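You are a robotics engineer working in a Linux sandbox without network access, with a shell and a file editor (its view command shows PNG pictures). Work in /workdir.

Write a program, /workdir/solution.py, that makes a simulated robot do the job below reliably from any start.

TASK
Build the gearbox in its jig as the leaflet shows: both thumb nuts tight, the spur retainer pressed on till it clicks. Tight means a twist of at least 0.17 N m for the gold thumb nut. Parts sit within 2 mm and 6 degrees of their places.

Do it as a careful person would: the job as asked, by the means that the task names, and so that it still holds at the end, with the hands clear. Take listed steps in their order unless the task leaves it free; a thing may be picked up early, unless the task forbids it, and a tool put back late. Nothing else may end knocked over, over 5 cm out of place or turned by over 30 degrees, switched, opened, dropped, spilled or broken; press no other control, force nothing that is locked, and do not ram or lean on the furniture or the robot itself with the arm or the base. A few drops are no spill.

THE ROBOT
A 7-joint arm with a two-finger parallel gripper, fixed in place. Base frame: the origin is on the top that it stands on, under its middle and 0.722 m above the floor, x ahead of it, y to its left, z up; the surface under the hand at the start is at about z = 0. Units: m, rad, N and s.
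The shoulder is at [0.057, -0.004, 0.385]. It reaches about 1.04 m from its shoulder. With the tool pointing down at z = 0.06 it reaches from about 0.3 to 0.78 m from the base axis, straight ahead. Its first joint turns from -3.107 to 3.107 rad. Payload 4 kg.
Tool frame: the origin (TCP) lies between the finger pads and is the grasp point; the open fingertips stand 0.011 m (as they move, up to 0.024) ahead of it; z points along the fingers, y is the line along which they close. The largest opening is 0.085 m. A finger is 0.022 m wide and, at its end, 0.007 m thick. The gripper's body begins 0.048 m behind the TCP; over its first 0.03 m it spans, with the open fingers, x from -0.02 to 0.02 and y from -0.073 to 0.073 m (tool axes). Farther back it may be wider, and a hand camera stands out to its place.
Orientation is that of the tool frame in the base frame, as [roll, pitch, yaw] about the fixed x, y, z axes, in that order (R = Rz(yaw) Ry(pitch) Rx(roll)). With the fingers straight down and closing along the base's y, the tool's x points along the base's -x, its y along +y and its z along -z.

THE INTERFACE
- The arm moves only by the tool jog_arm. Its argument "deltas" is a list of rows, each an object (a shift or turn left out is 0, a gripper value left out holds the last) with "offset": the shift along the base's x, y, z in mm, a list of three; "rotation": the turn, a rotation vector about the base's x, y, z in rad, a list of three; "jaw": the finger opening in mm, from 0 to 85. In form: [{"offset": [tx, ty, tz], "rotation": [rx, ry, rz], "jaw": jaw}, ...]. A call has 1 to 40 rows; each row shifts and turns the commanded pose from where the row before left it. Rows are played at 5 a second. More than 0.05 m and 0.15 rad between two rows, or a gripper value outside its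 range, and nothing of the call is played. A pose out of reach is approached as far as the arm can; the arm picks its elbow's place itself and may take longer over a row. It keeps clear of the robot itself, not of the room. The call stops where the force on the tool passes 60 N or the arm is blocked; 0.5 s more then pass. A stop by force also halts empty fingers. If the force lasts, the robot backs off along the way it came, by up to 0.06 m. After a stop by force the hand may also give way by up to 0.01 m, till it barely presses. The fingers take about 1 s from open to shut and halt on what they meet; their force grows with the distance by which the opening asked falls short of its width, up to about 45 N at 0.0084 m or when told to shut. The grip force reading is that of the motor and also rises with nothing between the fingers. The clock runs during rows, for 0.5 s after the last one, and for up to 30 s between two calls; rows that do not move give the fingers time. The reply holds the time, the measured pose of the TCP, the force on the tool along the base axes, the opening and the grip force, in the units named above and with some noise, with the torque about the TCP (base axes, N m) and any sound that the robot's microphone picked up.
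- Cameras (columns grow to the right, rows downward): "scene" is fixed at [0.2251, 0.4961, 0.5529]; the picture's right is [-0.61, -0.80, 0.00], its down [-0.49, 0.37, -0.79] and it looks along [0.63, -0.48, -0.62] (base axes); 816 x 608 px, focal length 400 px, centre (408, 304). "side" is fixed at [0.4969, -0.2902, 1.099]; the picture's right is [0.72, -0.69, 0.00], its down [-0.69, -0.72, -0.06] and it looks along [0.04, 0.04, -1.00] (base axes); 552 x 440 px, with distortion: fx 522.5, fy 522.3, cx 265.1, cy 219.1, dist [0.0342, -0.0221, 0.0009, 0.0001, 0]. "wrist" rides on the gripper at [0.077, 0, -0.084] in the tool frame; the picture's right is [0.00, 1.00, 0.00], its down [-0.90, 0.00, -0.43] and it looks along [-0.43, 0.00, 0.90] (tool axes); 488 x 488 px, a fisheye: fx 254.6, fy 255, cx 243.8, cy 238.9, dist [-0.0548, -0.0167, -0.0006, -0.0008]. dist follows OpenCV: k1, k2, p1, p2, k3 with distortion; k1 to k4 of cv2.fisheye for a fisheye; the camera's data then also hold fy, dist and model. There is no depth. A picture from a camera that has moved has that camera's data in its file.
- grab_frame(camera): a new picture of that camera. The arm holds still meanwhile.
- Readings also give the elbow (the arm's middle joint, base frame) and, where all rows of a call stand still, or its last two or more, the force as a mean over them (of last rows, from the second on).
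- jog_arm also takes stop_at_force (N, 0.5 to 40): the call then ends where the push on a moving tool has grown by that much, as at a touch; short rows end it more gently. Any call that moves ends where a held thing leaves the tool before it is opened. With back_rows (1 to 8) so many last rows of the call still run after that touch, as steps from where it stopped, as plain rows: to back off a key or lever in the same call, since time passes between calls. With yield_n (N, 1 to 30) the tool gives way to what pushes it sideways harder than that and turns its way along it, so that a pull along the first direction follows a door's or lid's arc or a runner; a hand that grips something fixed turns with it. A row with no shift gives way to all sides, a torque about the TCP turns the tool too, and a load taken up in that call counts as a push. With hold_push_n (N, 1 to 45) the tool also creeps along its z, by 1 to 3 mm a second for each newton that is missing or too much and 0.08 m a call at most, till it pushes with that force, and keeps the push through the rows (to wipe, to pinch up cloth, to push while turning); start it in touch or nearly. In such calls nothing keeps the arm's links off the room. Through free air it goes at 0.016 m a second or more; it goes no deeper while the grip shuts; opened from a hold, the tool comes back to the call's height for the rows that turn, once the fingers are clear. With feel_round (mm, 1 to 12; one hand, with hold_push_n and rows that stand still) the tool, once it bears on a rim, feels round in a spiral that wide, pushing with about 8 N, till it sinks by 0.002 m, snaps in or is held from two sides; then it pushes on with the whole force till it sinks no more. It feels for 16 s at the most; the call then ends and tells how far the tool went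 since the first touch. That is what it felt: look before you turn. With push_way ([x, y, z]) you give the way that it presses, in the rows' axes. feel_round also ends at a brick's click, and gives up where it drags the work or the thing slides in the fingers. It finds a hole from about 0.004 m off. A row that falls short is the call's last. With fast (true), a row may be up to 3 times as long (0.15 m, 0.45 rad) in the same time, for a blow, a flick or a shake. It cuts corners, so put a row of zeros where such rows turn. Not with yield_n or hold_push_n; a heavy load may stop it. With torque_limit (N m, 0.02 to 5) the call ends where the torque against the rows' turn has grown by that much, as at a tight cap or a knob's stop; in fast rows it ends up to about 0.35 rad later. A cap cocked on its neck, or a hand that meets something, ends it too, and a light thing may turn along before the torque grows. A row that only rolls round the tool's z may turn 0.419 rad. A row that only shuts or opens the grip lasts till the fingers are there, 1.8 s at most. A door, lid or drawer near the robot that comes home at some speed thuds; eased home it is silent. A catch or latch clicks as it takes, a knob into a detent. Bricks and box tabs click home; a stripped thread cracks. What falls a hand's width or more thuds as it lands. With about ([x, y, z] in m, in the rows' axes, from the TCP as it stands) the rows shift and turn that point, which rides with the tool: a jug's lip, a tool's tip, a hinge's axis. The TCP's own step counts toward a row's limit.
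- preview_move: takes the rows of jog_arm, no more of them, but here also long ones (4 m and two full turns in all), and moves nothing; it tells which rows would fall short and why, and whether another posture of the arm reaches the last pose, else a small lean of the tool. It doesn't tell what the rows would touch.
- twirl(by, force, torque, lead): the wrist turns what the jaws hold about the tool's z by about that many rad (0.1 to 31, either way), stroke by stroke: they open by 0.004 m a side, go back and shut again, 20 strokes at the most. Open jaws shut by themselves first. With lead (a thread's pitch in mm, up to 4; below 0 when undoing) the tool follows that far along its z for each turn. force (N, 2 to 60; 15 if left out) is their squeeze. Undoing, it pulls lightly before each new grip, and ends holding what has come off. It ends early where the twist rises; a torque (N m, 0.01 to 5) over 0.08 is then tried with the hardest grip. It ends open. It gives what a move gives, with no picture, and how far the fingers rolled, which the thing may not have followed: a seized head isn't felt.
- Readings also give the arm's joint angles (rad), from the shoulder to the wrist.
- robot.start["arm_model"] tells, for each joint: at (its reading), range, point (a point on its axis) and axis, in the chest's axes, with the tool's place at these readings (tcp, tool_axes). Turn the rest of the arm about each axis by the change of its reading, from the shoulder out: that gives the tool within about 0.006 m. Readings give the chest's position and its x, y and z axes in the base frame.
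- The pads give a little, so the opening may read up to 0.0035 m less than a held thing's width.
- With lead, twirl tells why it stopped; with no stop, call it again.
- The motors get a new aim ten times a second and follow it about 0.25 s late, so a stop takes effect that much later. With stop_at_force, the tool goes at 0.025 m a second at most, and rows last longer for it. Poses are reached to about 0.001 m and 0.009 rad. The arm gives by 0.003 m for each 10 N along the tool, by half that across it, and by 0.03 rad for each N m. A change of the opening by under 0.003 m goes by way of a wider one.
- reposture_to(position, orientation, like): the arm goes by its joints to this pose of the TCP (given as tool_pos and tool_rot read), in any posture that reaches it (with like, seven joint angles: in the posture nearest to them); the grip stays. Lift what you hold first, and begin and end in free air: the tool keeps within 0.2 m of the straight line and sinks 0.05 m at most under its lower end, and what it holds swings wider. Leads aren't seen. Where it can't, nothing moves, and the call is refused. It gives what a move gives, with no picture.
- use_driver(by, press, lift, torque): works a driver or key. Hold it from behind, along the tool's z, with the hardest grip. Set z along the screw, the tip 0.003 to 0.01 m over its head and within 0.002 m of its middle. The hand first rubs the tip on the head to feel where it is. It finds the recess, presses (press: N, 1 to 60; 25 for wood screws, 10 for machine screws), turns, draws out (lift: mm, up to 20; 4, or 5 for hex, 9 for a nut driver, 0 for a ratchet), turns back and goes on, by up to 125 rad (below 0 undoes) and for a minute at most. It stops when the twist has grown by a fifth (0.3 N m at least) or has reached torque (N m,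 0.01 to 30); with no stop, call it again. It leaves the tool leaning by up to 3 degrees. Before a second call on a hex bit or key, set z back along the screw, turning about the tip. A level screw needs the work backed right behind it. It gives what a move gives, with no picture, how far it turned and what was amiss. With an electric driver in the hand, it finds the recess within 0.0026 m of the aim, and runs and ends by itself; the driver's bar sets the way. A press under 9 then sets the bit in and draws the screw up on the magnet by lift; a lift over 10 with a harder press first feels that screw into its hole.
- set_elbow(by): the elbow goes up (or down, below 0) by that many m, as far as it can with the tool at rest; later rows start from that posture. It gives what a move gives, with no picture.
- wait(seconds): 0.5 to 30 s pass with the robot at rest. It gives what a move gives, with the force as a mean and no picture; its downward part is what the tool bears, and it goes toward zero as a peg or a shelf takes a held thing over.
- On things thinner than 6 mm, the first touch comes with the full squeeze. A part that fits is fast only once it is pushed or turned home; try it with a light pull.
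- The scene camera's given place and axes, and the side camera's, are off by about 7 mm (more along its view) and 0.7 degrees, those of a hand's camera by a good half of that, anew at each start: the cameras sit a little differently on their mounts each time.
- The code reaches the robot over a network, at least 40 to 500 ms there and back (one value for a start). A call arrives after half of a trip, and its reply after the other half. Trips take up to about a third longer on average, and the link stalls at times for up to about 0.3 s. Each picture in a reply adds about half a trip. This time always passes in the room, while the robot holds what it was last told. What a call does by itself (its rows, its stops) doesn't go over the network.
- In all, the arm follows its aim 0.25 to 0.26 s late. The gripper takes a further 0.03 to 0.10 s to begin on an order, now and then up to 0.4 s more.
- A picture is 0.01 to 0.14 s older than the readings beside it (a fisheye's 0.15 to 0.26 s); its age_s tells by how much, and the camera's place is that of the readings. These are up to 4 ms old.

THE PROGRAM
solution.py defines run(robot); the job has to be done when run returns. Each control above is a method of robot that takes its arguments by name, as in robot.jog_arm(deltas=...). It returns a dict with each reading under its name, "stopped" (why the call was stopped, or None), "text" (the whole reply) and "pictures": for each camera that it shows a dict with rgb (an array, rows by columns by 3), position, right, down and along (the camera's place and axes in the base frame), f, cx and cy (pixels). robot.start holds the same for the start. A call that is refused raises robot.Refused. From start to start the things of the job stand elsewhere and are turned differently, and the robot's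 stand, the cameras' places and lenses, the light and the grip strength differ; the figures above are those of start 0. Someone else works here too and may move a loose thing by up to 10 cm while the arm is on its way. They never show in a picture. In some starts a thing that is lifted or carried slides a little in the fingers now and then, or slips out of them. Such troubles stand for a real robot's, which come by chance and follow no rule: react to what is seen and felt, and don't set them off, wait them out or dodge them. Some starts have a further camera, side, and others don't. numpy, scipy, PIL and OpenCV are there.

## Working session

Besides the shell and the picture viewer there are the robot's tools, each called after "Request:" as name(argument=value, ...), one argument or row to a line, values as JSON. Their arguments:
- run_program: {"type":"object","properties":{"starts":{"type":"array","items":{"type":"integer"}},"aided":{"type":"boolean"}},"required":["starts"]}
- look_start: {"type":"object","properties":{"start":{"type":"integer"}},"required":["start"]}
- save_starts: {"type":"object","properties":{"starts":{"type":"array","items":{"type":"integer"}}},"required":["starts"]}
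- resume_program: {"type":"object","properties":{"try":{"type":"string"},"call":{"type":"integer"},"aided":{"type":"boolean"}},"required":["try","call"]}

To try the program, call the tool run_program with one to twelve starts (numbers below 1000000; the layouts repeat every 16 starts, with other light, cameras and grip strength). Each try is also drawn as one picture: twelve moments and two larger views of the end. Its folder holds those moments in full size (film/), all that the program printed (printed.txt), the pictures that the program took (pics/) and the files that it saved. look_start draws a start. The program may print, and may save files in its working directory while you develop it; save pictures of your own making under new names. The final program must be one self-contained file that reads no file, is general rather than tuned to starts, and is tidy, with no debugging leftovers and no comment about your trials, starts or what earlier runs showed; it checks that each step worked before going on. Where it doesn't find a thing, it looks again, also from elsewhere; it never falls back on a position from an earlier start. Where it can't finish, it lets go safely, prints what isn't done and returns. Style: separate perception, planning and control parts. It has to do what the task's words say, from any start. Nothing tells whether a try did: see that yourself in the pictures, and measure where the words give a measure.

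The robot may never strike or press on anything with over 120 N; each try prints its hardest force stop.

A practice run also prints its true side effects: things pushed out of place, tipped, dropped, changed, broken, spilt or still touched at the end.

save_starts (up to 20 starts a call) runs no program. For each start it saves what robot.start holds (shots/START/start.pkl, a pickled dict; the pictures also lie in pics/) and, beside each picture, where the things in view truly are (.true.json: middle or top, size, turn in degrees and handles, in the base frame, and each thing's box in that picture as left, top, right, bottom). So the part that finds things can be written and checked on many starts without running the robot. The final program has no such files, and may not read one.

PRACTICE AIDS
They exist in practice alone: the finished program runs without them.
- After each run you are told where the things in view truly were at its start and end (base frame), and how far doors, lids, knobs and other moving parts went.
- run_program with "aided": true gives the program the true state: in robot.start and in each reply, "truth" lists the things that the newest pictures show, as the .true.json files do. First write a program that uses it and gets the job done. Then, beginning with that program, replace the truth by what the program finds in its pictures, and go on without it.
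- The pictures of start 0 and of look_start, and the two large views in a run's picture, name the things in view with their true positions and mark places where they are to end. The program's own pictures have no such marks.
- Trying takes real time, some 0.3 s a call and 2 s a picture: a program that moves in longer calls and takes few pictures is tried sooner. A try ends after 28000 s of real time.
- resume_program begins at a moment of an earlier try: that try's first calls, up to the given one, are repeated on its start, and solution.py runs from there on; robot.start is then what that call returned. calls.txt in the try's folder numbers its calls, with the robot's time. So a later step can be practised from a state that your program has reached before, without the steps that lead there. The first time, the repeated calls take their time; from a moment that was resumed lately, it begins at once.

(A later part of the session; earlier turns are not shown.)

```bash
cd /workdir; cat src/e_fit.py src/g_survey.py
```

```text
# ======================================================================================
# Perception: fitting a part's model to pictures
# ======================================================================================

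SHADES = ("edge", "dark", "light")      # the cues that go by brightness


@dataclass(eq=False)
class Part:
    kind: Kind
    pose: Pose = None
    score: float = 0.0          # how well the pictures bore this pose out, up to about 1
    disturbed: bool = False     # it fell or was knocked, so it may lie anyhow and on anything
    handled: bool = False       # it has left the place where it stood at first
    setbacks: int = 0
    misses: int = 0             # failed grips in a row; after a few, something else may have been taken for it

    @property
    def middle(self):
        return self.pose(self.kind.middle)

    @property
    def cloud(self):
        return self.pose(self.kind.cloud)

    def hides(self, points, eye):
        points, eye = self.pose.local(points), self.pose.local(eye)
        return np.any([body.hides(points, eye) for body in self.kind.bodies if not body.hollow], 0)

    def edges(self, eye):
        """Cues, points, tangents, outward normals, weights and teeth along the edges that show from `eye`."""
        kind, eye = self.kind, self.pose.local(eye)
        edges = [([cue] * len(points), points, along, outward, [body.weight] * len(points),
                  [body.teeth * (cue == body.cue)] * len(points))
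                 for body in kind.bodies for cue, points, along, outward in contours(body, eye) if len(points)]
        cues, points, along, outward, weight, teeth = map(np.concatenate, zip(*edges))
        cues[(cues == kind.widest.cue) & (cues == kind.colour)
             & kind.widest.hides(points + outward + 50 * unit(points - eye), eye)] = "edge"
        return cues, self.pose(points), along @ self.pose.R.T, outward @ self.pose.R.T, weight, teeth


def contours(body, eye):
    """The edges of a body as seen from `eye` in its frame: (cue, points, tangents, outward normals)."""
    rim, outward = body.rim
    along, facing = np.cross(UP, outward), ((eye - rim) * outward).sum(1) > 0
    for z, face_shows in ((body.high, eye[2] > body.high), (body.low, eye[2] < body.low)):
        if not face_shows and body.low < body.high:
            yield body.cue.replace("light", "edge"), rim[facing] + z * UP, along[facing], outward[facing]
        elif face_shows:
            shown = ~facing | (body.cue in SHADES)
            yield body.cue, rim[shown] + z * UP, along[shown], outward[shown]
            for radius, cue in body.rings:
                ways = spokes(int(max(16, 2.4 * radius)))
                yield cue, ways * radius + [body.x, 0, z], np.cross(UP, ways), ways
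    if body.radius:
        toward = at_height(eye - body.x * X, 0)
        heights = np.arange(body.low + 1, body.high, 2.5)[:, None]
        for side in (-1, 1):
            way = rot(side * np.arccos(min(body.radius / (norm(toward) + 1e-9), 1)) * UP) @ unit(toward)
            yield (body.cue.replace("light", "edge"), way * body.radius + body.x * X + heights * UP,
                   0 * heights + UP, 0 * heights + way)


def agreement(cue, step):
    """How well the step from outside to inside an edge bears out its cue."""
    if cue in SHADES:
        contrast = step / (abs(step) + 0.15)
        return {"edge": abs(contrast), "dark": -contrast, "light": contrast}[cue]
    return -step if cue[0] == "-" else step


class Probes:
    """Pairs of pixels across a part's edges, which rate many small moves of the part at once.

    A move is a weighted sum of `freedoms`: rows of a shift and a turn about the part's middle.
    """

    def __init__(self, part, views, freedoms, slack=0.0, blockers=()):
        self.groups, expected = [], 0.0
        for view in views:
            eye = view.pose.p
            cues, points, along, outward, weight, teeth = part.edges(eye)
            across = np.cross(along, unit(points - eye))
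            weight *= norm(across) * np.where(cues == "edge", 0.5, 1.0)
            for other in (part, *blockers):
                weight[other.hides(points, eye)] = 0
            span = np.maximum(1.1 * norm(points - eye) / view.camera.focal[0], teeth) + slack
            across = unit(across) * (np.sign((across * outward).sum(1)) * span)[:, None]
            shifts = freedoms[:, None, :3] + np.cross(freedoms[:, None, 3:], points - part.middle)
            flow = (view.project(points + 0.01 * shifts) - view.project(points)) * 100
            pairs = view.project(np.stack([points - across, points + across]))
            expected += weight.sum()
            weight *= view.sees(points)
            for cue in sorted(set(cues[weight > 0])):
                used = (cues == cue) & (weight > 0)
                layer = view.layer("" if cue in SHADES else cue.lstrip("-"))
                self.groups.append((cue, layer, np.float32(pairs[:, used]), np.float32(flow[:, used]), weight[used]))
        self.total = max(sum(group[-1].sum() for group in self.groups), 0.4 * expected, 1.0)

    def rate(self, moves):
        scores = np.zeros(len(moves))
        for cue, layer, pairs, flow, weight in self.groups:
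            inside, outside = sample(layer, pairs[:, None] + np.tensordot(np.float32(moves), flow, 1))
            scores += agreement(cue, inside - outside) @ weight
        return scores / self.total


def freedoms_of(shifts=(), turns=()):
    return np.array([np.r_[shift, 0, 0, 0] for shift in shifts] + [np.r_[0, 0, 0, turn] for turn in turns])


def moved(part, move, score):
    return Part(part.kind, part.pose.turned(move[3:], part.middle).shifted(move[:3]), score)


def scan(part, views, reach, step, blockers=(), ways=(X, Y)):
    """The best pose on a grid of shifts."""
    ticks = np.arange(-round(reach / step), round(reach / step) + 1) * step
    moves, freedoms = np.stack(np.meshgrid(ticks, ticks), -1).reshape(-1, 2), freedoms_of(ways)
    scores = Probes(part, views, freedoms, 0.3 * step, blockers).rate(moves)
    return moved(part, moves[scores.argmax()] @ freedoms, scores.max())


def refine(part, views, freedoms, blockers=()):
    """The best pose within a few lengths of each freedom, by drawing ever closer round the best moves."""
    random = np.random.default_rng(0)
    probes = Probes(part, views, freedoms, 0.0, blockers)
    mean, spread = np.zeros(len(freedoms)), np.eye(len(freedoms))
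    for _ in range(5 + len(freedoms)):
        draws = random.multivariate_normal(0 * mean, spread, 25 * len(freedoms))
        moves = mean + np.r_[draws, -draws]
        best = moves[np.argsort(0.002 * norm(moves) ** 2 - probes.rate(moves))[:len(moves) // 7]]
        mean, spread = best.mean(0), 0.15 * spread + (best - mean).T @ (best - mean) / len(best)
    return moved(part, mean @ freedoms, probes.rate(mean[None])[0])


def level_freedoms(kind):
    return freedoms_of([X, Y], [] if kind.is_round else [0.02 * UP])


def best_of(fits):
    return max(fits, key=lambda fit: fit.score)


def prominence(part, views):
    """How much better the model fits in its place than in the best places beside it."""
    beside = spokes(24)[:, :2] * min(part.kind.radius + 10, 25)
    return part.score - max(np.sort(Probes(part, views, freedoms_of([X, Y])).rate(beside))[-6:].mean(), 0)


def showing_through(part, below, views):
    """How well those edges of a thing below the part show that it ought to hide."""
    bare, covered = (Probes(below, views, freedoms_of([X]), blockers=blockers) for blockers in ([], [part]))
    hidden = bare.rate([[0]]) * bare.total - covered.rate([[0]]) * covered.total
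    return hidden[0] / max(bare.total - covered.total, 5)


def nearest_views(views, point, count):
    return sorted((view for view in views if view.sees(point)), key=lambda view: norm(view.pose.p - point))[:count]


def fit_level(part, views, reach, blockers=()):
    """The part's best place within `reach`, at its present height and tilt."""
    step = max(min(norm(view.pose.p - part.middle) for view in views) / 170, reach / 14)
    turns = [0.0] if part.kind.is_round else np.linspace(-1, 1, 5) * reach / 150
    rough = best_of(scan(Part(part.kind, part.pose.turned(turn * UP, part.middle)), views, reach, step, blockers)
                    for turn in turns)
    return refine(rough, views, level_freedoms(part.kind), blockers)


def fit_anew(part, views, reach, blockers=()):
    """Like fit_level, but leaves a known place only for one that fits clearly better."""
    near = refine(part, views, 0.7 * level_freedoms(part.kind), blockers)
    far = fit_level(part, views, reach, blockers)
    return far if far.score > near.score + 0.08 or far.pose.is_near(near.pose, 1, 0.02) else near


def resting(kind, place, bearing, tilt):
    """The part with its middle over a place, tipped toward a bearing and touching the level of that place."""
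    axes = rot(bearing * UP) @ rot(tilt * Y)
    return Part(kind, Pose(at_height(place - axes @ kind.middle, place[2] - (kind.cloud @ axes[2]).min()), axes))


def fit_tipped(kind, place, views, reach, blockers=()):
    """The best poses of a round part that has fallen over or leans on something."""
    def rough(*tilts):
        guesses = [resting(kind, place, bearing_of(way), tilt) for tilt in tilts
                   for way in spokes(1 if tilt == np.pi else int(6 + kind.height * np.sin(tilt) / 2.5))]
        return sorted((scan(guess, views, reach, reach / 8, blockers) for guess in guesses),
                      key=lambda fit: -fit.score)[:3]

    swivel = freedoms_of([X, Y], [3 / max(kind.radius, kind.height) * UP])
    lying = [refine(refine(fit, views, 1.5 * swivel, blockers), views, swivel, blockers)
             for tilt in kind.rests for fit in rough(tilt)]
    leaning = [fit_freely(fit, views, blockers) for fit in rough(0.4, 0.8)]
    leaning = [fit for fit in leaning if fit.pose.tilt > 0.2 and fit.cloud[:, 2].min() > -2.5]
    return [Part(kind, fit.pose, fit.score - handicap)      # with more freedom, chance fits better
            for fits, handicap in ((lying, 0.02), (leaning, 0.06)) for fit in fits]


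def fit_askew(part, views, blockers=()):
    """The best pose of a long part that may lean on something."""
    fit = fit_freely(fit_freely(part, views, blockers), views, blockers)
    return Part(part.kind, fit.pose, fit.score - 0.06)


def fit_freely(part, views, blockers=()):
    """Refines a pose in place, height and tilt, which takes views from more than one side."""
    turns = part.pose.R.T[:2 if part.kind.is_round else 3] * 2 / max(part.kind.radius, 0.6 * part.kind.height)
    for scale in (1.5, 0.7):
        part = refine(part, views, scale * freedoms_of(np.eye(3), turns), blockers)
    return part


def fit_held(part, view, pinch):
    """The pose of a long part between the fingers, where it may have swung about the point `pinch`."""
    def swung(angle):
        guess = Part(part.kind, part.pose.turned(angle * view.tool.R[:, 1], pinch))
        return replace(guess, score=refine(guess, [view], freedoms_of([UP])).score - 0.06 * (angle != 0))

    return best_of(map(swung, np.radians(np.arange(-32, 33, 2))))


# ======================================================================================
# Perception: finding things on the table
# ======================================================================================

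FAINT, LIKELY, PLAIN, CERTAIN = 0.18, 0.27, 0.33, 0.4      # scores of a fit


def stereo_points(first, second):
    """Points of the room that can be matched between two pictures a small sideways step apart."""
    strength = abs(np.gradient(blur(first.shade, 1.0), axis=1)) * cv2.erode(first.clear, np.ones((15, 15)))
    row, column = np.nonzero((strength == ndimage.maximum_filter(strength, 5)) & (strength > 0.025))
    pixels = np.c_[column, row][::len(row) // 1500 + 1]
    rays, nearness = first.camera.rays(pixels) @ first.pose.R.T, np.linspace(1 / 3000, 1 / 90, 140)
    window = np.stack(np.meshgrid(np.arange(-6, 7, 1.5), np.arange(-4, 5, 2)), -1).reshape(-1, 2)
    shades = {view: blur(view.shade, 0.6) for view in (first, second)}

    def patches(view, centres):
        values = sample(shades[view], centres[:, None] + window)
        return unit(values - values.mean(1, keepdims=True))

    wanted = patches(first, pixels)
    likes = np.stack([(wanted * patches(second, second.project(first.pose.p + rays / near))).sum(1)
                      for near in nearness], 1)
    best = np.clip(likes.argmax(1), 1, len(nearness) - 2)
    before, peak, after = (likes[np.arange(len(best)), best + step] for step in (-1, 0, 1))
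    rival = np.where(abs(np.arange(len(nearness)) - best[:, None]) > 4, likes, -1).max(1)
    exact = best + 0.5 * (after - before) / (2 * peak - before - after + 1e-9)
    points = first.pose.p + rays / np.interp(exact, np.arange(len(nearness)), nearness)[:, None]
    return points[(peak > 0.88) & (1 - rival > 2.5 * (1 - peak) + 0.02) & second.sees(points)]


def find_sheet(points):
    """The largest steep flat sheet among points, as a cloud from the table up, or None."""
    if len(points) < 30:
        return None
    a, b, c = points[np.random.default_rng(0).integers(len(points), size=(3, 1500))]
    normals = unit(np.cross(b - a, c - a))
    votes = (abs(points @ normals.T - (a * normals).sum(1)) < 6) & (abs(abs(normals[:, 2]) - 0.45) < 0.3)
    best = votes.sum(0).argmax()
    members, across = points[votes[:, best]], unit(np.cross(UP, normals[best]))
    members = members[np.argsort(members @ across)]
    members = max(np.split(members, np.flatnonzero(np.diff(members @ across) > 70) + 1), key=len)
    if len(members) < 30 or np.ptp(members[:, 2]) < 70:
        return None
    normal = np.linalg.svd(members - members.mean(0), full_matrices=False)[2][-1]
    across = unit(np.cross(UP, normal))
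    sheet = Pose(members.mean(0) + 5 * UP, np.c_[across, np.cross(normal, across), normal])
    ends = np.sort(sheet.local(members)[:, 0])[[1, -2]]
    ends += np.clip(LEAFLET_WIDTH - np.ptp(ends), 3, 30) * np.array([-1, 1])
    slope = (np.array([0, CEILING]) - sheet.p[2]) / sheet.R[2, 1]
    grid = np.stack(np.meshgrid(np.linspace(*ends, 40), np.linspace(*slope, 36)), -1).reshape(-1, 2)
    return sheet(at_height(grid, 0))


def find_obstacles(pairs):
    """A cloud on the leaflets and on whatever else stands taller than the parts."""
    def tall(points):
        return points[(points[:, 2] > 72) & (points[:, 2] < CEILING) & (norm(points - SHOULDER) < 1250)
                      & (distances(points, ROBOT_STAND) > 50)]

    groups, clouds = [tall(stereo_points(*pair)) for pair in pairs], []
    while (sheet := find_sheet(joined(groups))) is not None:
        clouds.append(sheet)
        groups = [points[distances(points, sheet) > 50] for points in groups]
    seen_twice = joined(a[distances(a, b) < 20] for a, b in itertools.permutations(groups, 2))
    for top in np.unique(np.round(seen_twice / 12) * 12, axis=0):
        clouds.append(cylinder_points(12, 0, top[2] + 18, 12) + at_height(top, 0))
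    return joined(clouds)


def table_pixels(view, obstacles):
    """1 where a view shows neither the hand nor an obstacle, fading toward them."""
    mask = np.uint8(view.clear)
    for pixel, distance in zip(view.project(obstacles).astype(int).tolist(), norm(obstacles - view.pose.p)):
        cv2.circle(mask, pixel, int(8 * view.camera.focal[0] / distance) + 1, 0, -1)
    return ramp(cv2.distanceTransform(mask, cv2.DIST_L2, 3), 1, 25)


class Mosaic(Chart):
    """The table from above, blended from several views."""

    LEVEL = 10.0

    def __init__(self, views, obstacles, centre, half):
        super().__init__(centre, half, 2.0)
        total, weights = 0.0, 1e-9
        for view in views:
            pixels = self.pixels(view, self.LEVEL)
            weight = sample(table_pixels(view, joined([obstacles, ROBOT_STAND])), pixels)
            weight *= (300 / norm(at_height(self.xy, 0) - view.pose.p)) ** 3
            shade = sample(view.shade, pixels)
            layers = np.dstack([sample(view.balanced, pixels) - 1, self.slopes(view, self.LEVEL),
                                shade - blur(shade, 12 / self.cell)])
            total, weights = total + np.float32(layers * weight[..., None]), weights + np.float32(weight)
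        tint, self.edges, self.detail = np.split(total / weights[..., None], [3, 5], -1)
        self.image, self.seen = tint + 1, weights > 0.02

    def blobs(self, colour, radius):
        """For each cell, how much it is the middle of a patch of that colour and size."""
        layer = likeness(self.image, colour)
        return blur(layer, 0.7 * radius / self.cell) - 1.6 * blur(layer, 1.6 * radius / self.cell) - 0.005

    @cached_property
    def specks(self):
        """For each cell, how much it is the middle of a small dark spot."""
        (yy, xy), (_, xx) = map(np.gradient, np.gradient(blur(self.detail, 3.5 / self.cell)))
        return ((xx + yy) / 2 - 0.7 * np.hypot((xx - yy) / 2, xy)) / self.cell ** 2 - 0.0004

    def vacancy(self, cloud):
        """True on the cells that a cloud leaves free."""
        return cv2.morphologyEx(self.marks(cloud), cv2.MORPH_CLOSE, np.ones((5, 5))) == 0

    def lone_specks(self, vacant):
        """Like specks, but faint on the rims of what is known, and none amid strong colours."""
        vacant = vacant & (blur(np.ptp(self.image, axis=-1), 4 / self.cell) < 0.25)
        return self.specks * vacant * (0.3 + ramp(blur(np.float32(vacant & self.seen), 8 / self.cell), 0.7, 1))

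    def strays(self, vacant):
        """Poses at the plainest spots on the open table, whatever their colour."""
        light = ramp(blur(self.image.min(-1), 25 / self.cell), 0.65, 0.9)
        return self.peaks(self.lone_specks(vacant) * light, count=8, apart=12)

    def candidates(self, kind, vacant):
        """Rough poses where a part of this kind might be, the likeliest first."""
        if kind.is_round and kind.colour:
            return self.peaks(self.blobs(kind.colour, kind.radius) * vacant, count=8, apart=max(kind.radius, 10))
        if kind.is_round:
            return self.peaks(self.lone_specks(vacant), count=80, apart=9)
        edges = self.edges
        if kind.colour:
            edges = -np.stack(np.gradient(blur(likeness(self.image, kind.colour), 3 / self.cell))[::-1], -1)
        score, yaws = self.match(edges * ndimage.minimum_filter(vacant, 5)[..., None], OUTLINE,
                                 np.radians(np.arange(0, 360, 5)))
        return self.peaks(score * vacant, yaws, count=4, apart=40)


def find_rack(mosaic, views, jig):
    """A cloud for the low plate with three bosses that stands near the jig, if there is one."""
    score, yaws = mosaic.match(mosaic.edges, RACK_PLATE, np.radians(np.arange(0, 180, 3)))
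    score *= polygon_distance(jig.local(at_height(mosaic.xy, 0)), JIG_PLATE) > 20
    racks = [(FAINT, joined([]))]
    for plate in mosaic.peaks(score, yaws, count=4, apart=50):
        if witnesses := nearest_views(views, plate.p, 3):
            bosses = [fit_level(Part(RACK_BOSS, plate @ Pose(x * X)), witnesses, 10) for x in RACK_BOSSES]
            racks.append((np.mean([prominence(boss, witnesses) for boss in bosses]), joined(
                [plate(prism_points(RACK_PLATE, 0, RACK_HEIGHT, 4.5)), *(boss.cloud for boss in bosses)])))
    return max(racks, key=lambda rack: rack[0])[1]


def find_bare_table(mosaic, things):
    """Points of plain table within the ring of the things that stand on it."""
    plain = mosaic.seen & (abs(mosaic.image - 1) < 0.35).all(-1) & (abs(mosaic.detail[..., 0]) < 0.15)
    points = mosaic.xy[::6, ::6][ndimage.minimum_filter(plain, 25)[::6, ::6]]
    return at_height(points[polygon_distance(points, things[ConvexHull(things[:, :2]).vertices, :2]) < -25], 0)


class Bench:
    """All that is known about the table."""

    def __init__(self, kinds):
        self.jig = self.gearbox = None
        self.fixtures = self.obstacles = self.bare_table = joined([])
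        self.parts = [Part(kind) for kind in kinds]
        self.built = []
        self.first_views = []           # from before anything was touched

    def others(self, part=None):
        return [other for other in self.parts if other is not part and other.pose is not None]

    def neighbours(self, part, place):
        return [other for other in self.others(part) if norm(other.middle - place) < other.kind.radius + 70]

    def cloud(self, without=None):
        return joined([self.fixtures, self.obstacles, *(other.cloud for other in self.others(without))])

    def place_of(self, step):
        return self.gearbox @ level_pose(step.x, 0, step.z)

    def fit_gearbox(self, count, views):
        """Measures the gearbox, with so many parts in it, within its play in the jig; False if it isn't there."""
        fit = fit_level(Part(assembly(count), self.jig), views, 3)
        if fit.score > LIKELY:
            self.gearbox = fit.pose
            for part, step in zip(self.built, STEPS):
                part.pose = self.place_of(step)
        return fit.score > LIKELY

    def fit_place(self, step, views):
        """A step's place, centred on the parts that are already on its station."""
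        whole, stack = (Part(assembly(len(self.built), station), self.gearbox) for station in (None, step.x))
        if stack.kind.bodies:
            stack = refine(stack, views, 0.5 * freedoms_of([X, Y]), [whole])
        return self.place_of(step).shifted(stack.pose.p - whole.pose.p)

    def level_at(self, place):
        """The height of the table or, if it stands there, the jig."""
        return JIG_HEIGHT * (polygon_distance(self.jig.local(place), JIG_PLATE) < 0)

    def levels_under(self, part, place):
        """Heights at which the part may have come to rest near a place."""
        cloud = self.cloud(part)
        gaps = norm((cloud - place)[:, :2])
        tops = [cloud[gaps < reach, 2].max(initial=0) for reach in (4, part.kind.radius)]
        return sorted({0, *np.round(tops), *[JIG_HEIGHT] * bool(max(tops) > JIG_HEIGHT)})

    def allows(self, fit, part):
        """Whether a fit of the part keeps out of the other things, isn't merely their likeness and wouldn't topple."""
        kind, points, cloud, level = part.kind, fit.cloud, self.cloud(part), self.level_at(fit.middle)
        core, foot = points + 0.25 * (fit.middle - points), points[:, 2].min()
        beside = cloud[(cloud[:, 2] > foot + 2.5) & (norm(cloud - fit.middle) < 100)]
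        alike = [other for other in self.others(part) if other.kind is kind or kind.colour not in HUES]
        if fit.pose.tilt < 0.1:
            steady = foot < level + 2 or kind.height < 1.7 * kind.radius
        else:
            steady = any(abs(fit.pose.tilt - tilt) < 0.1 for tilt in kind.rests) or distances(points, beside).min() < 5
        return (steady and fit.middle[2] > level and np.mean(distances(core, beside) < 3.5) < 0.3
                and all(np.mean(other.hides(core - 8 * UP * (other not in self.built), fit.middle + 1000 * UP)) < 0.5
                        for other in alike))

    def likeliest(self, fits, part):
        """The best fit that the other things allow; if there is none, one with a score of 0."""
        ranked = sorted(fits, key=lambda fit: -fit.score)
        return next((fit for fit in ranked if self.allows(fit, part)), Part(part.kind, ranked[0].pose))

    def best_fit(self, part, guess, views, reach):
        """The part's best pose near a guess, standing or not."""
        kind, place = part.kind, guess.middle
        blockers = self.neighbours(part, place)
        levels = self.levels_under(part, place) if part.disturbed else [0]
        fits = [fit_level(Part(kind, level_pose(*place[:2], z, guess.pose.yaw)), views, reach, blockers)
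                for z in levels]
        if guess.pose.tilt > 0.05:
            unchanged = fit_level(guess, views, reach, blockers)
            fits.append(Part(kind, unchanged.pose, unchanged.score * (1.12 if guess.pose.tilt > 1 else 0.96)))
        if not kind.is_round:
            fits.append(fit_askew(best_of(fits), views, blockers))
        elif len(fits) > 1 or part.disturbed or len(kind.rests) > 1 or prominence(fits[0], views) < PLAIN:
            fits += [fit for z in levels for fit in fit_tipped(kind, at_height(place, z), views, reach + 4, blockers)]
        return best_of([self.likeliest(fits, part), *self.fits_in_place(part, place, views)])

    def fit_on_station(self, part, pose, count, views):
        """A fit of the part as it follows on so many others in the gearbox; a score of 0 if these show through it."""
        fit = refine(Part(part.kind, pose), views, 0.5 * level_freedoms(part.kind), self.neighbours(part, pose.p))
        if count and showing_through(fit, Part(assembly(count), self.gearbox), views) > fit.score:
            fit.score = 0.0
        return fit

    def fits_in_place(self, part, near, views):
        """Fits of the part on the station that is next to be filled, if that is near."""
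        step = STEPS[len(self.built)]
        place = self.place_of(step)
        if part.kind is not step.kind or not part.disturbed or norm((place.p - near)[:2]) > 25:
            return []
        return [self.fit_on_station(part, place.shifted(rise * UP), len(self.built), views)
                for rise in np.arange(0, step.entry + 1, 3)]

    def is_buried(self):
        """Whether the loose cover lies on the gearbox."""
        return any(polygon_distance(self.jig.local(part.cloud), OUTLINE).min() < 0
                   for part in self.others() if part.kind is COVER and part not in self.built)

    def review_built(self, views):
        """Counts the parts as loose again from the first one on that is gone from its station."""
        for count in range(len(self.built) - 1, 0, -1):
            part = self.built[count]
            hidden = any(other.score and other.hides(part.middle[None], part.middle + 1000 * UP)
                         for other in self.others(part) if other not in self.built[:count])
            if not (hidden or part.kind is NUT or self.fit_on_station(part, part.pose, count, views).score > LIKELY):
                part.score = 0.0
                del self.built[count:]

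    def leads(self, part, mosaic):
        """Rough poses for the part: where it may lie anyhow, and where its looks alone suggest it."""
        kind, vacant = part.kind, mosaic.vacancy(self.cloud(part))
        strays = mosaic.strays(vacant) if kind.is_round and (part.disturbed or not kind.colour) else []
        if part.disturbed:
            loose = [other.cloud for other in self.others(part) if other not in self.built]
            vacant = mosaic.vacancy(joined([self.obstacles, *loose]))
        if part.disturbed and kind is PIN:      # no mosaic shows it on the jig, grey on grey
            places = np.mgrid[-100:101:20, -38:39:19, -JIG_HEIGHT:0:JIG_HEIGHT].reshape(3, -1).T
            strays += map(Pose, self.jig(places[polygon_distance(places, OUTLINE) > -7]))
        return strays, mosaic.candidates(kind, vacant)

    def credit(self, fit, part, views):
        """A fit's prominence, less where likenesses abound: on known things, far from them, or there all along."""
        credit = prominence(fit, views)
        if part.kind.colour in HUES:
            return credit
        if part.handled and (earlier := nearest_views(self.first_views, fit.middle, 3)):
            credit -= max(prominence(refine(fit, earlier, 0.7 * freedoms_of([X, Y])), earlier), 0)
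        gap = norm(joined([self.fixtures, *(other.cloud for other in self.others(part))]) - fit.middle).min()
        return credit * np.interp(gap, [6, 15, 90, 250], [0.75, 1, 1, 0.5])

    def sightings(self, part, mosaic, views):
        """Fits of the part at the places of a mosaic that suggest it, the most convincing first."""
        kind, (strays, candidates), found = part.kind, self.leads(part, mosaic), []
        for rank, pose in enumerate(strays + candidates, -len(strays)):
            witnesses = nearest_views(views, pose.p, 3)
            if not witnesses:
                continue
            levels = self.levels_under(part, pose.p) if part.disturbed else [0]
            fits = [fit_level(Part(kind, pose.shifted(z * UP)), witnesses, 11 + kind.radius / 10) for z in levels]
            fit, place = best_of(fits), at_height(pose.p, self.level_at(pose.p))
            may_lie = rank < 0 or rank < 32 and fit.score > 0.12 and (kind.colour or part.disturbed)
            if may_lie and prominence(fit, witnesses) < PLAIN:
                fits += fit_tipped(kind, place, witnesses, 11) if kind.is_round else [fit_askew(fit, witnesses)]
            if (fit := self.likeliest(fits, part)).score:
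                found.append(Part(kind, fit.pose, self.credit(fit, part, witnesses)))
        return sorted((fit for fit in found if fit.score > 0.08), key=lambda fit: -fit.score)
```

```bash
cd /workdir; cat src/m_plan.py src/n_grasp.py
```

```text
# ======================================================================================
# Planning: postures, clearances, routes and viewpoints
# ======================================================================================


def posture(tool):
    """Joint angles that reach a tool pose with the elbow straight up, or None."""
    wrist = tool.p - HAND * tool.axis - SHOULDER
    span = norm(wrist)
    bend = (span ** 2 - UPPER_ARM ** 2 - FOREARM ** 2) / (2 * UPPER_ARM * FOREARM)
    if not np.cos(2.49) < bend < np.cos(0.14):
        return None
    base, elbow = bearing_of(wrist), np.arccos(bend)
    shoulder = np.arccos(wrist[2] / span) - np.arctan2(FOREARM * np.sin(elbow), UPPER_ARM + FOREARM * bend)
    rest = rot(-(shoulder + elbow) * Y) @ rot(-base * UP) @ tool.R
    swing = np.arctan(rest[1, 2] / (rest[0, 2] + 1e-12)) if abs(rest[1, 2]) > 0.02 else 0.0
    rest = rot(-swing * UP) @ rest
    pitch = np.arctan2(rest[0, 2], rest[2, 2])
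    roll = wrap(np.pi - bearing_of((rot(-pitch * Y) @ rest)[:, 0]))
    joints = np.array([base, shoulder, 0, elbow, -swing, pitch, roll])
    return joints if abs(base) < 2.3 and abs(shoulder) < 2.1 and abs(pitch) < 1.9 and abs(roll) < 2.85 else None


def strain(joints):
    """How awkward a posture is: near a joint's end, stretched, or with the wrist swung sideways."""
    if abs(joints[4]) > 0.7 and joints[5] < -0.15:      # it would have to flip over to come upright
        return np.inf
    return (ramp(abs(joints[6]), 2.2, 2.85) + ramp(joints[3], 0.55, 0.1) + ramp(joints[3], 2.38, 2.5)
            + ramp(abs(joints[4]), 0.5, 1.3) * (1 + 2 * ramp(abs(joints[5]), 0.6, 0.2)))


class Linkage:
    """Forward kinematics from the robot's own arm model."""

    def __init__(self, start):
        model, chest = start["arm_model"], np.array(start["chest position"])
        self.at, self.axes = np.array(model["at"]), np.array(model["axis"])
        self.points = (np.array(model["point"]) + chest) * 1000
        self.tool = Pose((np.array(model["tcp"]) + chest) * 1000, np.array(model["tool_axes"]).T)

    def place(self, joints):
        """The tool's pose and the elbow's position."""
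        moved = Pose()
        for index, (turn, point) in enumerate(zip(rot(self.axes * (joints - self.at)[:, None]), self.points)):
            moved = moved @ Pose(point - turn @ point, turn)
            if index == 3:
                elbow = moved(point)
        return moved @ self.tool, elbow


def box_gaps(points, boxes):
    """For each box, the distance to the nearest of the points."""
    if not len(points):
        return np.full(len(boxes), np.inf)
    outside = np.maximum(boxes[:, :1] - points, points - boxes[:, 1:])
    return np.sqrt((np.maximum(outside, 0) ** 2).sum(-1).min(1))


def lowest(tool, boxes):
    """For each box, the height of its lowest corner."""
    return tool.p[2] + (boxes * tool.R[2]).min(1).sum(1)


def segment_gap(points, start, end):
    """The distance from a line segment to the nearest of the points."""
    way = unit(end - start)
    along = np.clip((points - start) @ way, 0, norm(end - start))
    return norm(points - start - along[:, None] * way).min(initial=np.inf)


class Space:
    """What the hand must keep clear of: all below a floor, a cloud on the things, and poses that failed."""

    def __init__(self, cloud, floor=0.0, shunned=()):
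        self.floor, self.shunned = floor, shunned
        self.points = joined([ROBOT_STAND, ROBOT_MARGIN, cloud]).astype(np.float32)
        self.tall = cloud[cloud[:, 2] > 80]

    def effort(self, tool):
        """The strain of reaching a pose; infinite where the arm can't or shouldn't."""
        joints = posture(tool)
        if joints is None or any(tool.is_near(other, 60, 0.25) for other in self.shunned):
            return np.inf
        elbow = SHOULDER + rot(joints[0] * UP) @ rot(joints[1] * Y) @ UP * UPPER_ARM
        return strain(joints) if self.forearm_room(tool, elbow) > 15 else np.inf

    def gaps(self, tool, boxes, within=30.0):
        """Each box's distance from the things, counted up to `within`."""
        points = tool.local(self.points)
        near = ((points > boxes.min((0, 1)) - within) & (points < boxes.max((0, 1)) + within)).all(1)
        return np.minimum(box_gaps(points[near].astype(np.float32), boxes.astype(np.float32)), within)

    def room(self, tool, boxes):
        """The hand's distance from the things, or half that from the floor."""
        return min(self.gaps(tool, boxes).min(), (lowest(tool, boxes).min() - self.floor) / 2)

    def forearm_room(self, tool, elbow):
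        return segment_gap(self.tall, tool.p - HAND * tool.axis, elbow) - 55


def stopovers(tool):
    """Poses higher up, more upright or nearer the robot by way of which a pose may be left or reached."""
    out, upright = at_height(tool.p - SHOULDER, 0), attitude(bearing_of(np.cross(UP, tool.R[:, 1])))
    righting = rotvec(upright @ tool.R.T)
    changes = [(rise, 0 * UP) for rise in (30, 70, 130, 220)] + [(100, -0.6 * UP), (100, 0.6 * UP)]
    if norm(righting) > 0.5:
        changes += [(rise, share * righting) for rise, share in ((60, 0.25), (150, 0.5), (240, 0.75))]
    return ([tool.shifted(-90 * tool.axis)] + [tool.turned(turn, tool.p).shifted(rise * UP) for rise, turn in changes]
            + [Pose(at_height(SHOULDER + unit(out) * reach, z), upright)
               for reach, z in ((np.clip(norm(out), 330, 600), 170), (400, 330))])


def plan_route(linkage, space, joints, start, goal, boxes, margin=14.0):
    """The shortest chain of joint moves to the goal that keep clear and near their straight lines, or None."""
    margins = [min(margin, space.room(end, boxes) - 3) for end in (start, goal)]
    between = (joints[0] + posture(goal)[0]) / 2
    midway = Pose(at_height(SHOULDER + 400 * rot(between * UP) @ X, 330), attitude(between))
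    poses = [start, goal] + [pose for pose in [*stopovers(start), midway, *stopovers(goal)[::-1]]
                             if space.effort(pose) < np.inf and space.room(pose, boxes) >= margin]
    angles = [joints] + [posture(pose) for pose in poses[1:]]

    @cache
    def is_clear(a, b):
        need = min([margins[end] for end in (a, b) if end < 2], default=margin)
        sweep, ends = abs(angles[b] - angles[a]) @ [800, 600, 300, 500, 200, 300, 100], (poses[a].p, poses[b].p)
        places = map(linkage.place, np.linspace(angles[a], angles[b], int(sweep / 30) + 3)[1:-1])
        return all(tool.p[2] > np.minimum(*ends)[2] - 35 and segment_gap(tool.p[None], *ends) < 180
                   and space.room(tool, boxes) >= max(need, 1.0) and space.forearm_room(tool, elbow) > 10
                   for tool, elbow in places)

    @cache
    def length(a, b):
        return norm(poses[a].p - poses[b].p) + 60 * abs(angles[a] - angles[b]).max() + 40

    chains = [list(zip((0, *via), (*via, 1))) for count in range(4)
              for via in itertools.combinations(range(2, len(poses)), count)]
    for moves in sorted(chains, key=lambda moves: sum(length(*move) for move in moves)):
        if all(is_clear(*move) for move in moves):
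            return [poses[end] for _, end in moves]
    return None


def cheapest(options, penalty):
    """The least of (cost, option) once `penalty(option)` is added to each cost."""
    least, best = np.inf, None
    for cost, option in sorted(options, key=lambda entry: entry[0]):
        if cost >= least:
            break
        cost += penalty(option)
        if cost < least:
            least, best = cost, option
    return least, best


def view_penalty(space, tool, target):
    effort = space.effort(tool)
    if effort == np.inf or space.room(tool, hand_boxes(OPEN, 20)) < 12:
        return np.inf
    return effort + 3 * (segment_gap(joined([space.tall, ROBOT_STAND]), tool(NOMINAL_MOUNT.p), target) < 15)


def plan_view(space, target, distance, roll, side, slant, taken):
    """A clear tool pose whose camera sees the target slanting from a side, and not as the views `taken` do."""
    known = [unit(target - view.pose.p) for view in taken]
    wish = np.cos(slant) * UP + np.sin(slant) * rot(side * UP) @ X
    outward = bearing_of(target - SHOULDER)
    options = []
    for turn, lean in itertools.product(np.radians(np.arange(-150, 151, 30)), np.radians(np.arange(-45, 76, 15))):
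        axes = attitude(outward + turn, lean)
        for off, stretch in itertools.product(np.radians([-30, -15, 0, 15]), (1.0, 1.25, 1.6)):
            ray = axes @ [np.sin(off), 0, np.cos(off)]
            cost = (4 * norm(ray + wish) + 0.7 * abs(lean) + abs(off + 0.26) + 3 * (stretch - 1)
                    + 0.25 * abs(turn - roll) + 10 * sum(max(0.45 - norm(ray - other), 0) for other in known))
            options.append((cost, Pose(target - ray * distance * stretch - axes @ NOMINAL_MOUNT.p, axes)))
    return cheapest(options, lambda tool: view_penalty(space, tool, target))[1]


# ======================================================================================
# Planning: grips and places
# ======================================================================================

STANDOFF = 45.0                 # the straight last stretch to a grip
SEATED = 1.5                    # how far over its place a part may be felt to stop


@dataclass(frozen=True, eq=False)
class Grip:
    hold: Hold
    pose: Pose                  # of the tool in the part's frame

    @property
    def lean(self):
        return np.pi - self.pose.tilt

    @property
    def pinch(self):
        """The middle between the fingertips, in the tool frame."""
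        return (tip_reach(self.hold.width) - 4) * UP


def closed_grip(hold, pose):
    """The grip once the pads, closing from a tool pose in the part's frame, have centred and squared the part."""
    if hold.loose:
        return Grip(hold, pose)
    pose = pose.turned(np.cross(pose.R[:, 1], unit(at_height(pose.R[:, 1], 0))), pose(Grip(hold, pose).pinch))
    return Grip(hold, pose.shifted(pose.local(hold.x * X)[1] * pose.R[:, 1]))


def contact_length(grip):
    """How much of the hold's line lies on a finger's pad."""
    hold = grip.hold
    x, _, z = grip.pose.local(np.arange(hold.low, hold.high, 0.25)[:, None] * UP + hold.x * X).T
    return 0.25 * np.sum((abs(x) < PAD_HALF_WIDTH) & (abs(z - tip_reach(hold.width) + 18) < 18))


@lru_cache
def grips(kind):
    """All ways to take hold of a kind of part, as (cost, grip)."""
    found = []
    leans = np.radians(np.r_[-140:141:10, 45, 55, 65] if kind.is_round else np.r_[-60:61:10, 45, 55, 65])
    for hold_rank, hold in enumerate(kind.holds):
        boxes = hand_boxes(hold.opening, hold.width + 4)
        for (rank, tip), lean, offset, side in itertools.product(enumerate(hold.tips), leans, (0, -5, 5, -9, 9),
                                                                 spokes(hold.sides)):
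            height = tip + PAD_HALF_WIDTH * abs(np.sin(lean)) + offset * np.sin(lean) + 2 * np.cos(lean)
            anchor = np.array([hold.x, 0, height if abs(lean) < 1.3 else (hold.low + hold.high) / 2])
            axes = attitude(bearing_of(side), lean)
            grip = Grip(hold, Pose(anchor - axes @ [offset, 0, tip_reach(hold.width) - 2], axes))
            contact = contact_length(grip)
            if contact >= 3.5 and box_gaps(grip.pose.local(kind.cloud), boxes).min() > 0.3:
                found.append((1.5 * hold_rank + 0.6 * rank + 2.5 * abs(lean) + 0.08 * abs(offset)
                              + 0.4 * max(hold.firm - contact, 0) + abs(side[1]), grip))
    return found


def pinches(part):
    """Ways to pinch a part just as it lies, only to get it out of a tight spot, as (cost, grip)."""
    found, cloud = [], part.cloud
    tips = sorted({cloud[:, 2].min() + 1.5, max(part.middle[2] - 4, cloud[:, 2].min() + 1.5)})
    for way, lean, offset, tip in itertools.product(spokes(24), (0, -0.3, 0.3, -0.6, 0.6), (0, -7, 7), tips):
        tool = Pose(part.middle, attitude(bearing_of(part.pose.axis) + bearing_of(way), lean))
        tool = tool.shifted(offset * tool.R[:, 0])
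        depth = (tool.p[2] - PAD_HALF_WIDTH * abs(np.sin(lean)) - tip) / np.cos(lean)
        x, y, z = tool.local(cloud).T
        if depth > 1.5 and (between := y[(abs(x) < PAD_HALF_WIDTH) & (z < depth)]).size:
            hold = Hold(np.ptp(between).round(), loose=True)
            tool = Pose(tool([0, between.min() + hold.width / 2, depth - tip_reach(hold.width)]), tool.R)
            if hold.opening < 75 and box_gaps(tool.local(cloud), hand_boxes(hold.opening)).min() > 1.5:
                found.append((hold.width / 10 + 2.5 * abs(lean) + 0.08 * abs(offset),
                              Grip(hold, part.pose.inverse() @ tool)))
    return found


def spins(pose, count=36):
    """A pose turned about its own axis, beginning in the plane of its tilt or, if level, of the arm."""
    sideways = unit(np.cross(UP, pose.axis if 0.05 < pose.tilt < 3.09 else pose.p - SHOULDER))
    ahead = unit(np.cross(sideways, pose.axis))
    axes = np.c_[ahead, np.cross(pose.axis, ahead), pose.axis]
    return [Pose(pose.p, axes @ rot(bearing_of(way) * UP)) for way in spokes(count)]


def overturned(kind):
    return Pose(kind.height * UP, rot(np.pi * X))


def equals(kind, pose):
    """The poses in which a part takes up the same room."""
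    return spins(pose) if kind.is_round else [pose]


def grip_penalty(space, tool, hold, way_out):
    """How tight it is for the hand to grip or let go at a pose, and to come and go along `way_out`."""
    boxes = hand_boxes(hold.opening, hold.width)
    if (lowest(tool, boxes) < HAND_CLEARANCES - 0.8).any():
        return np.inf
    penalty = max(space.effort(tool), space.effort(tool.shifted(STANDOFF * way_out))) + 8 * ramp(tool.tilt, 2.15, 1.6)
    for out in (0, 0.4 * STANDOFF, STANDOFF):
        if penalty < np.inf:
            spare = space.gaps(tool.shifted(out * way_out), boxes, 20.0) - HAND_CLEARANCES
            penalty += ramp(spare.min(), 12, 0) ** 2 if spare.min() >= 0 else np.inf
    return penalty


def plan_handhold(space, poses, grip, tool, taking):
    """Of a part's possible poses, the easiest for taking or leaving it with a grip, as (cost, pose)."""
    def penalty(pose):
        hand = pose @ grip.pose
        return grip_penalty(space, hand if taking else hand.shifted(2.5 * UP), grip.hold, -hand.axis if taking else UP)

    return cheapest([(0.25 * tool.angle_to(pose @ grip.pose), pose) for pose in poses], penalty)


@dataclass(frozen=True)
class Transfer:
    part: Part
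    grip: Grip
    source: Pose                # of the part
    goal: Pose
    building: bool = False      # the goal is in the gearbox


def plan_transfer(space, part, options, goals, tool):
    """The best way to take a part with one of the grips so that it can be left in one of the goal poses, or None."""
    sources, transfers = equals(part.kind, part.pose), {}
    if part.kind.reversible and part.pose.tilt > 1:
        sources += spins(part.pose @ overturned(part.kind))

    def penalty(grip):
        taking, source = plan_handhold(space, [part.pose] if grip.hold.loose else sources, grip, tool, True)
        if source is None:
            return np.inf
        leaving, goal = plan_handhold(space, goals, grip, source @ grip.pose, False)
        transfers[grip] = Transfer(part, grip, source, goal)
        return 0.4 * (taking + leaving)

    return transfers.get(cheapest(options, penalty)[1]) if goals else None


def free_spots(bench, part, yaw=0.0, count=2):
    """Places on the bare table, within easy reach, where a part can be set down at a yaw."""
    spots, rim = bench.bare_table, Pose(R=rot(yaw * UP))(part.kind.widest.rim[0][::3])
    things = at_height(joined([bench.cloud(part), ROBOT_STAND]), 0)
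    room = distances(spots[:, None] + np.r_[rim, rim / 3], np.unique(things.round(), axis=0)).min(1, initial=np.inf)
    cost = (4 * ramp(room, 70, 10) + 3 * ramp(abs(norm(spots - at_height(SHOULDER, 0)) - 450), 80, 200)
            + norm(spots - part.middle) / 500 + np.where(room > 8, 0, np.inf))
    found = []
    while len(found) < count and cost.min(initial=np.inf) < np.inf:
        found.append(spots[cost.argmin()])
        cost[norm(spots - found[-1]) < 80] = np.inf
    return found


def resting_places(bench, space, part):
    """Sets of poses for setting a part down: upright, then ever more tipped but so that it can be righted."""
    kind = part.kind
    if not kind.is_round:
        yield [level_pose(*spot, yaw) for yaw in map(bearing_of, spokes(12)) for spot in free_spots(bench, part, yaw)]
        return
    spots = free_spots(bench, part, count=5 if part.pose.tilt > 1 else 2)
    handy = [pose for spot in spots for pose in spins(Pose(spot), 12)]
    yield handy
    for tilt in sorted(tilt for tilt in kind.rests if tilt < part.pose.tilt + 0.3 and part.pose.tilt > 1):
        lying = [resting(kind, spot, bearing_of(spot - SHOULDER) + bearing_of(way), tilt)
                 for spot in spots for way in spokes(4)]
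        rightable = (other.pose for other in lying if plan_transfer(space, other, grips(kind), handy, other.pose))
        poses = [pose for found in itertools.islice(rightable, 8) for pose in spins(found, 12)]
        yield poses
        handy = handy + poses


def plan_move(bench, space_without, part, place, tool):
    """The next transfer for a part: into its place, else to where it is handier, else of a neighbour in its way."""
    if part.pose.tilt < 0.05:
        firm = [option for option in grips(part.kind) if suits_building(part.kind, option[1])]
        if transfer := plan_transfer(space_without(part), part, firm, equals(part.kind, place), tool):
            return replace(transfer, building=True)
    neighbours = [other for other in bench.neighbours(part, part.middle) if other not in bench.built]
    for thing in [part] + sorted(neighbours, key=lambda other: distances(part.middle, other.cloud)):
        space = space_without(thing)
        for goals in resting_places(bench, space, thing):
            if transfer := plan_transfer(space, thing, grips(thing.kind), goals, tool):
                return transfer
        if transfer := plan_transfer(space, thing, pinches(thing), goals, tool):
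            return transfer
    return None


def load_boxes(kind, grip):
    """A held part as boxes in the tool frame."""
    points = grip.pose.local(kind.cloud)
    cells = np.floor(points[:, 0] / 30 + 0.5) * 100 + np.floor(points[:, 2] / 30 + 0.5)
    return [[points[cells == cell].min(0), points[cells == cell].max(0)] for cell in np.unique(cells)]


def suits_building(kind, grip):
    """Whether a grip is upright and firm enough to put the part into its place with it."""
    return grip.lean <= (0.01 if kind is NUT else 0.72) and contact_length(grip) > grip.hold.firm - 9


def pressing_grip(kind, home, cloud):
    """Where to press on a part that is home, and how, with the fingers astride whatever stands out of it."""
    middle = kind.holds[0].x * X
    top = Pose(home(at_height(middle, kind.cloud[norm((kind.cloud - middle)[:, :2]) < 16, 2].max())))
    standing_out = norm((cloud[cloud[:, 2] > top.p[2] - 1.5] - top.p)[:, :2])
    opening = 2 * standing_out[standing_out < 7].max(initial=-2.5) + 5
    return top, Grip(Hold(opening), Pose(tip_reach(opening) * UP, attitude(0)))


def is_in_place(part, place, proud):
    """Whether a part stands on its station, no higher than it may before it is fastened."""
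    *aside, over = part.pose.p - place.p
    skew = part.pose.tilt if part.kind.is_round else part.pose.angle_to(place)
    return skew < 0.1 and norm(aside) < 3 and -2 < over < proud + SEATED
```

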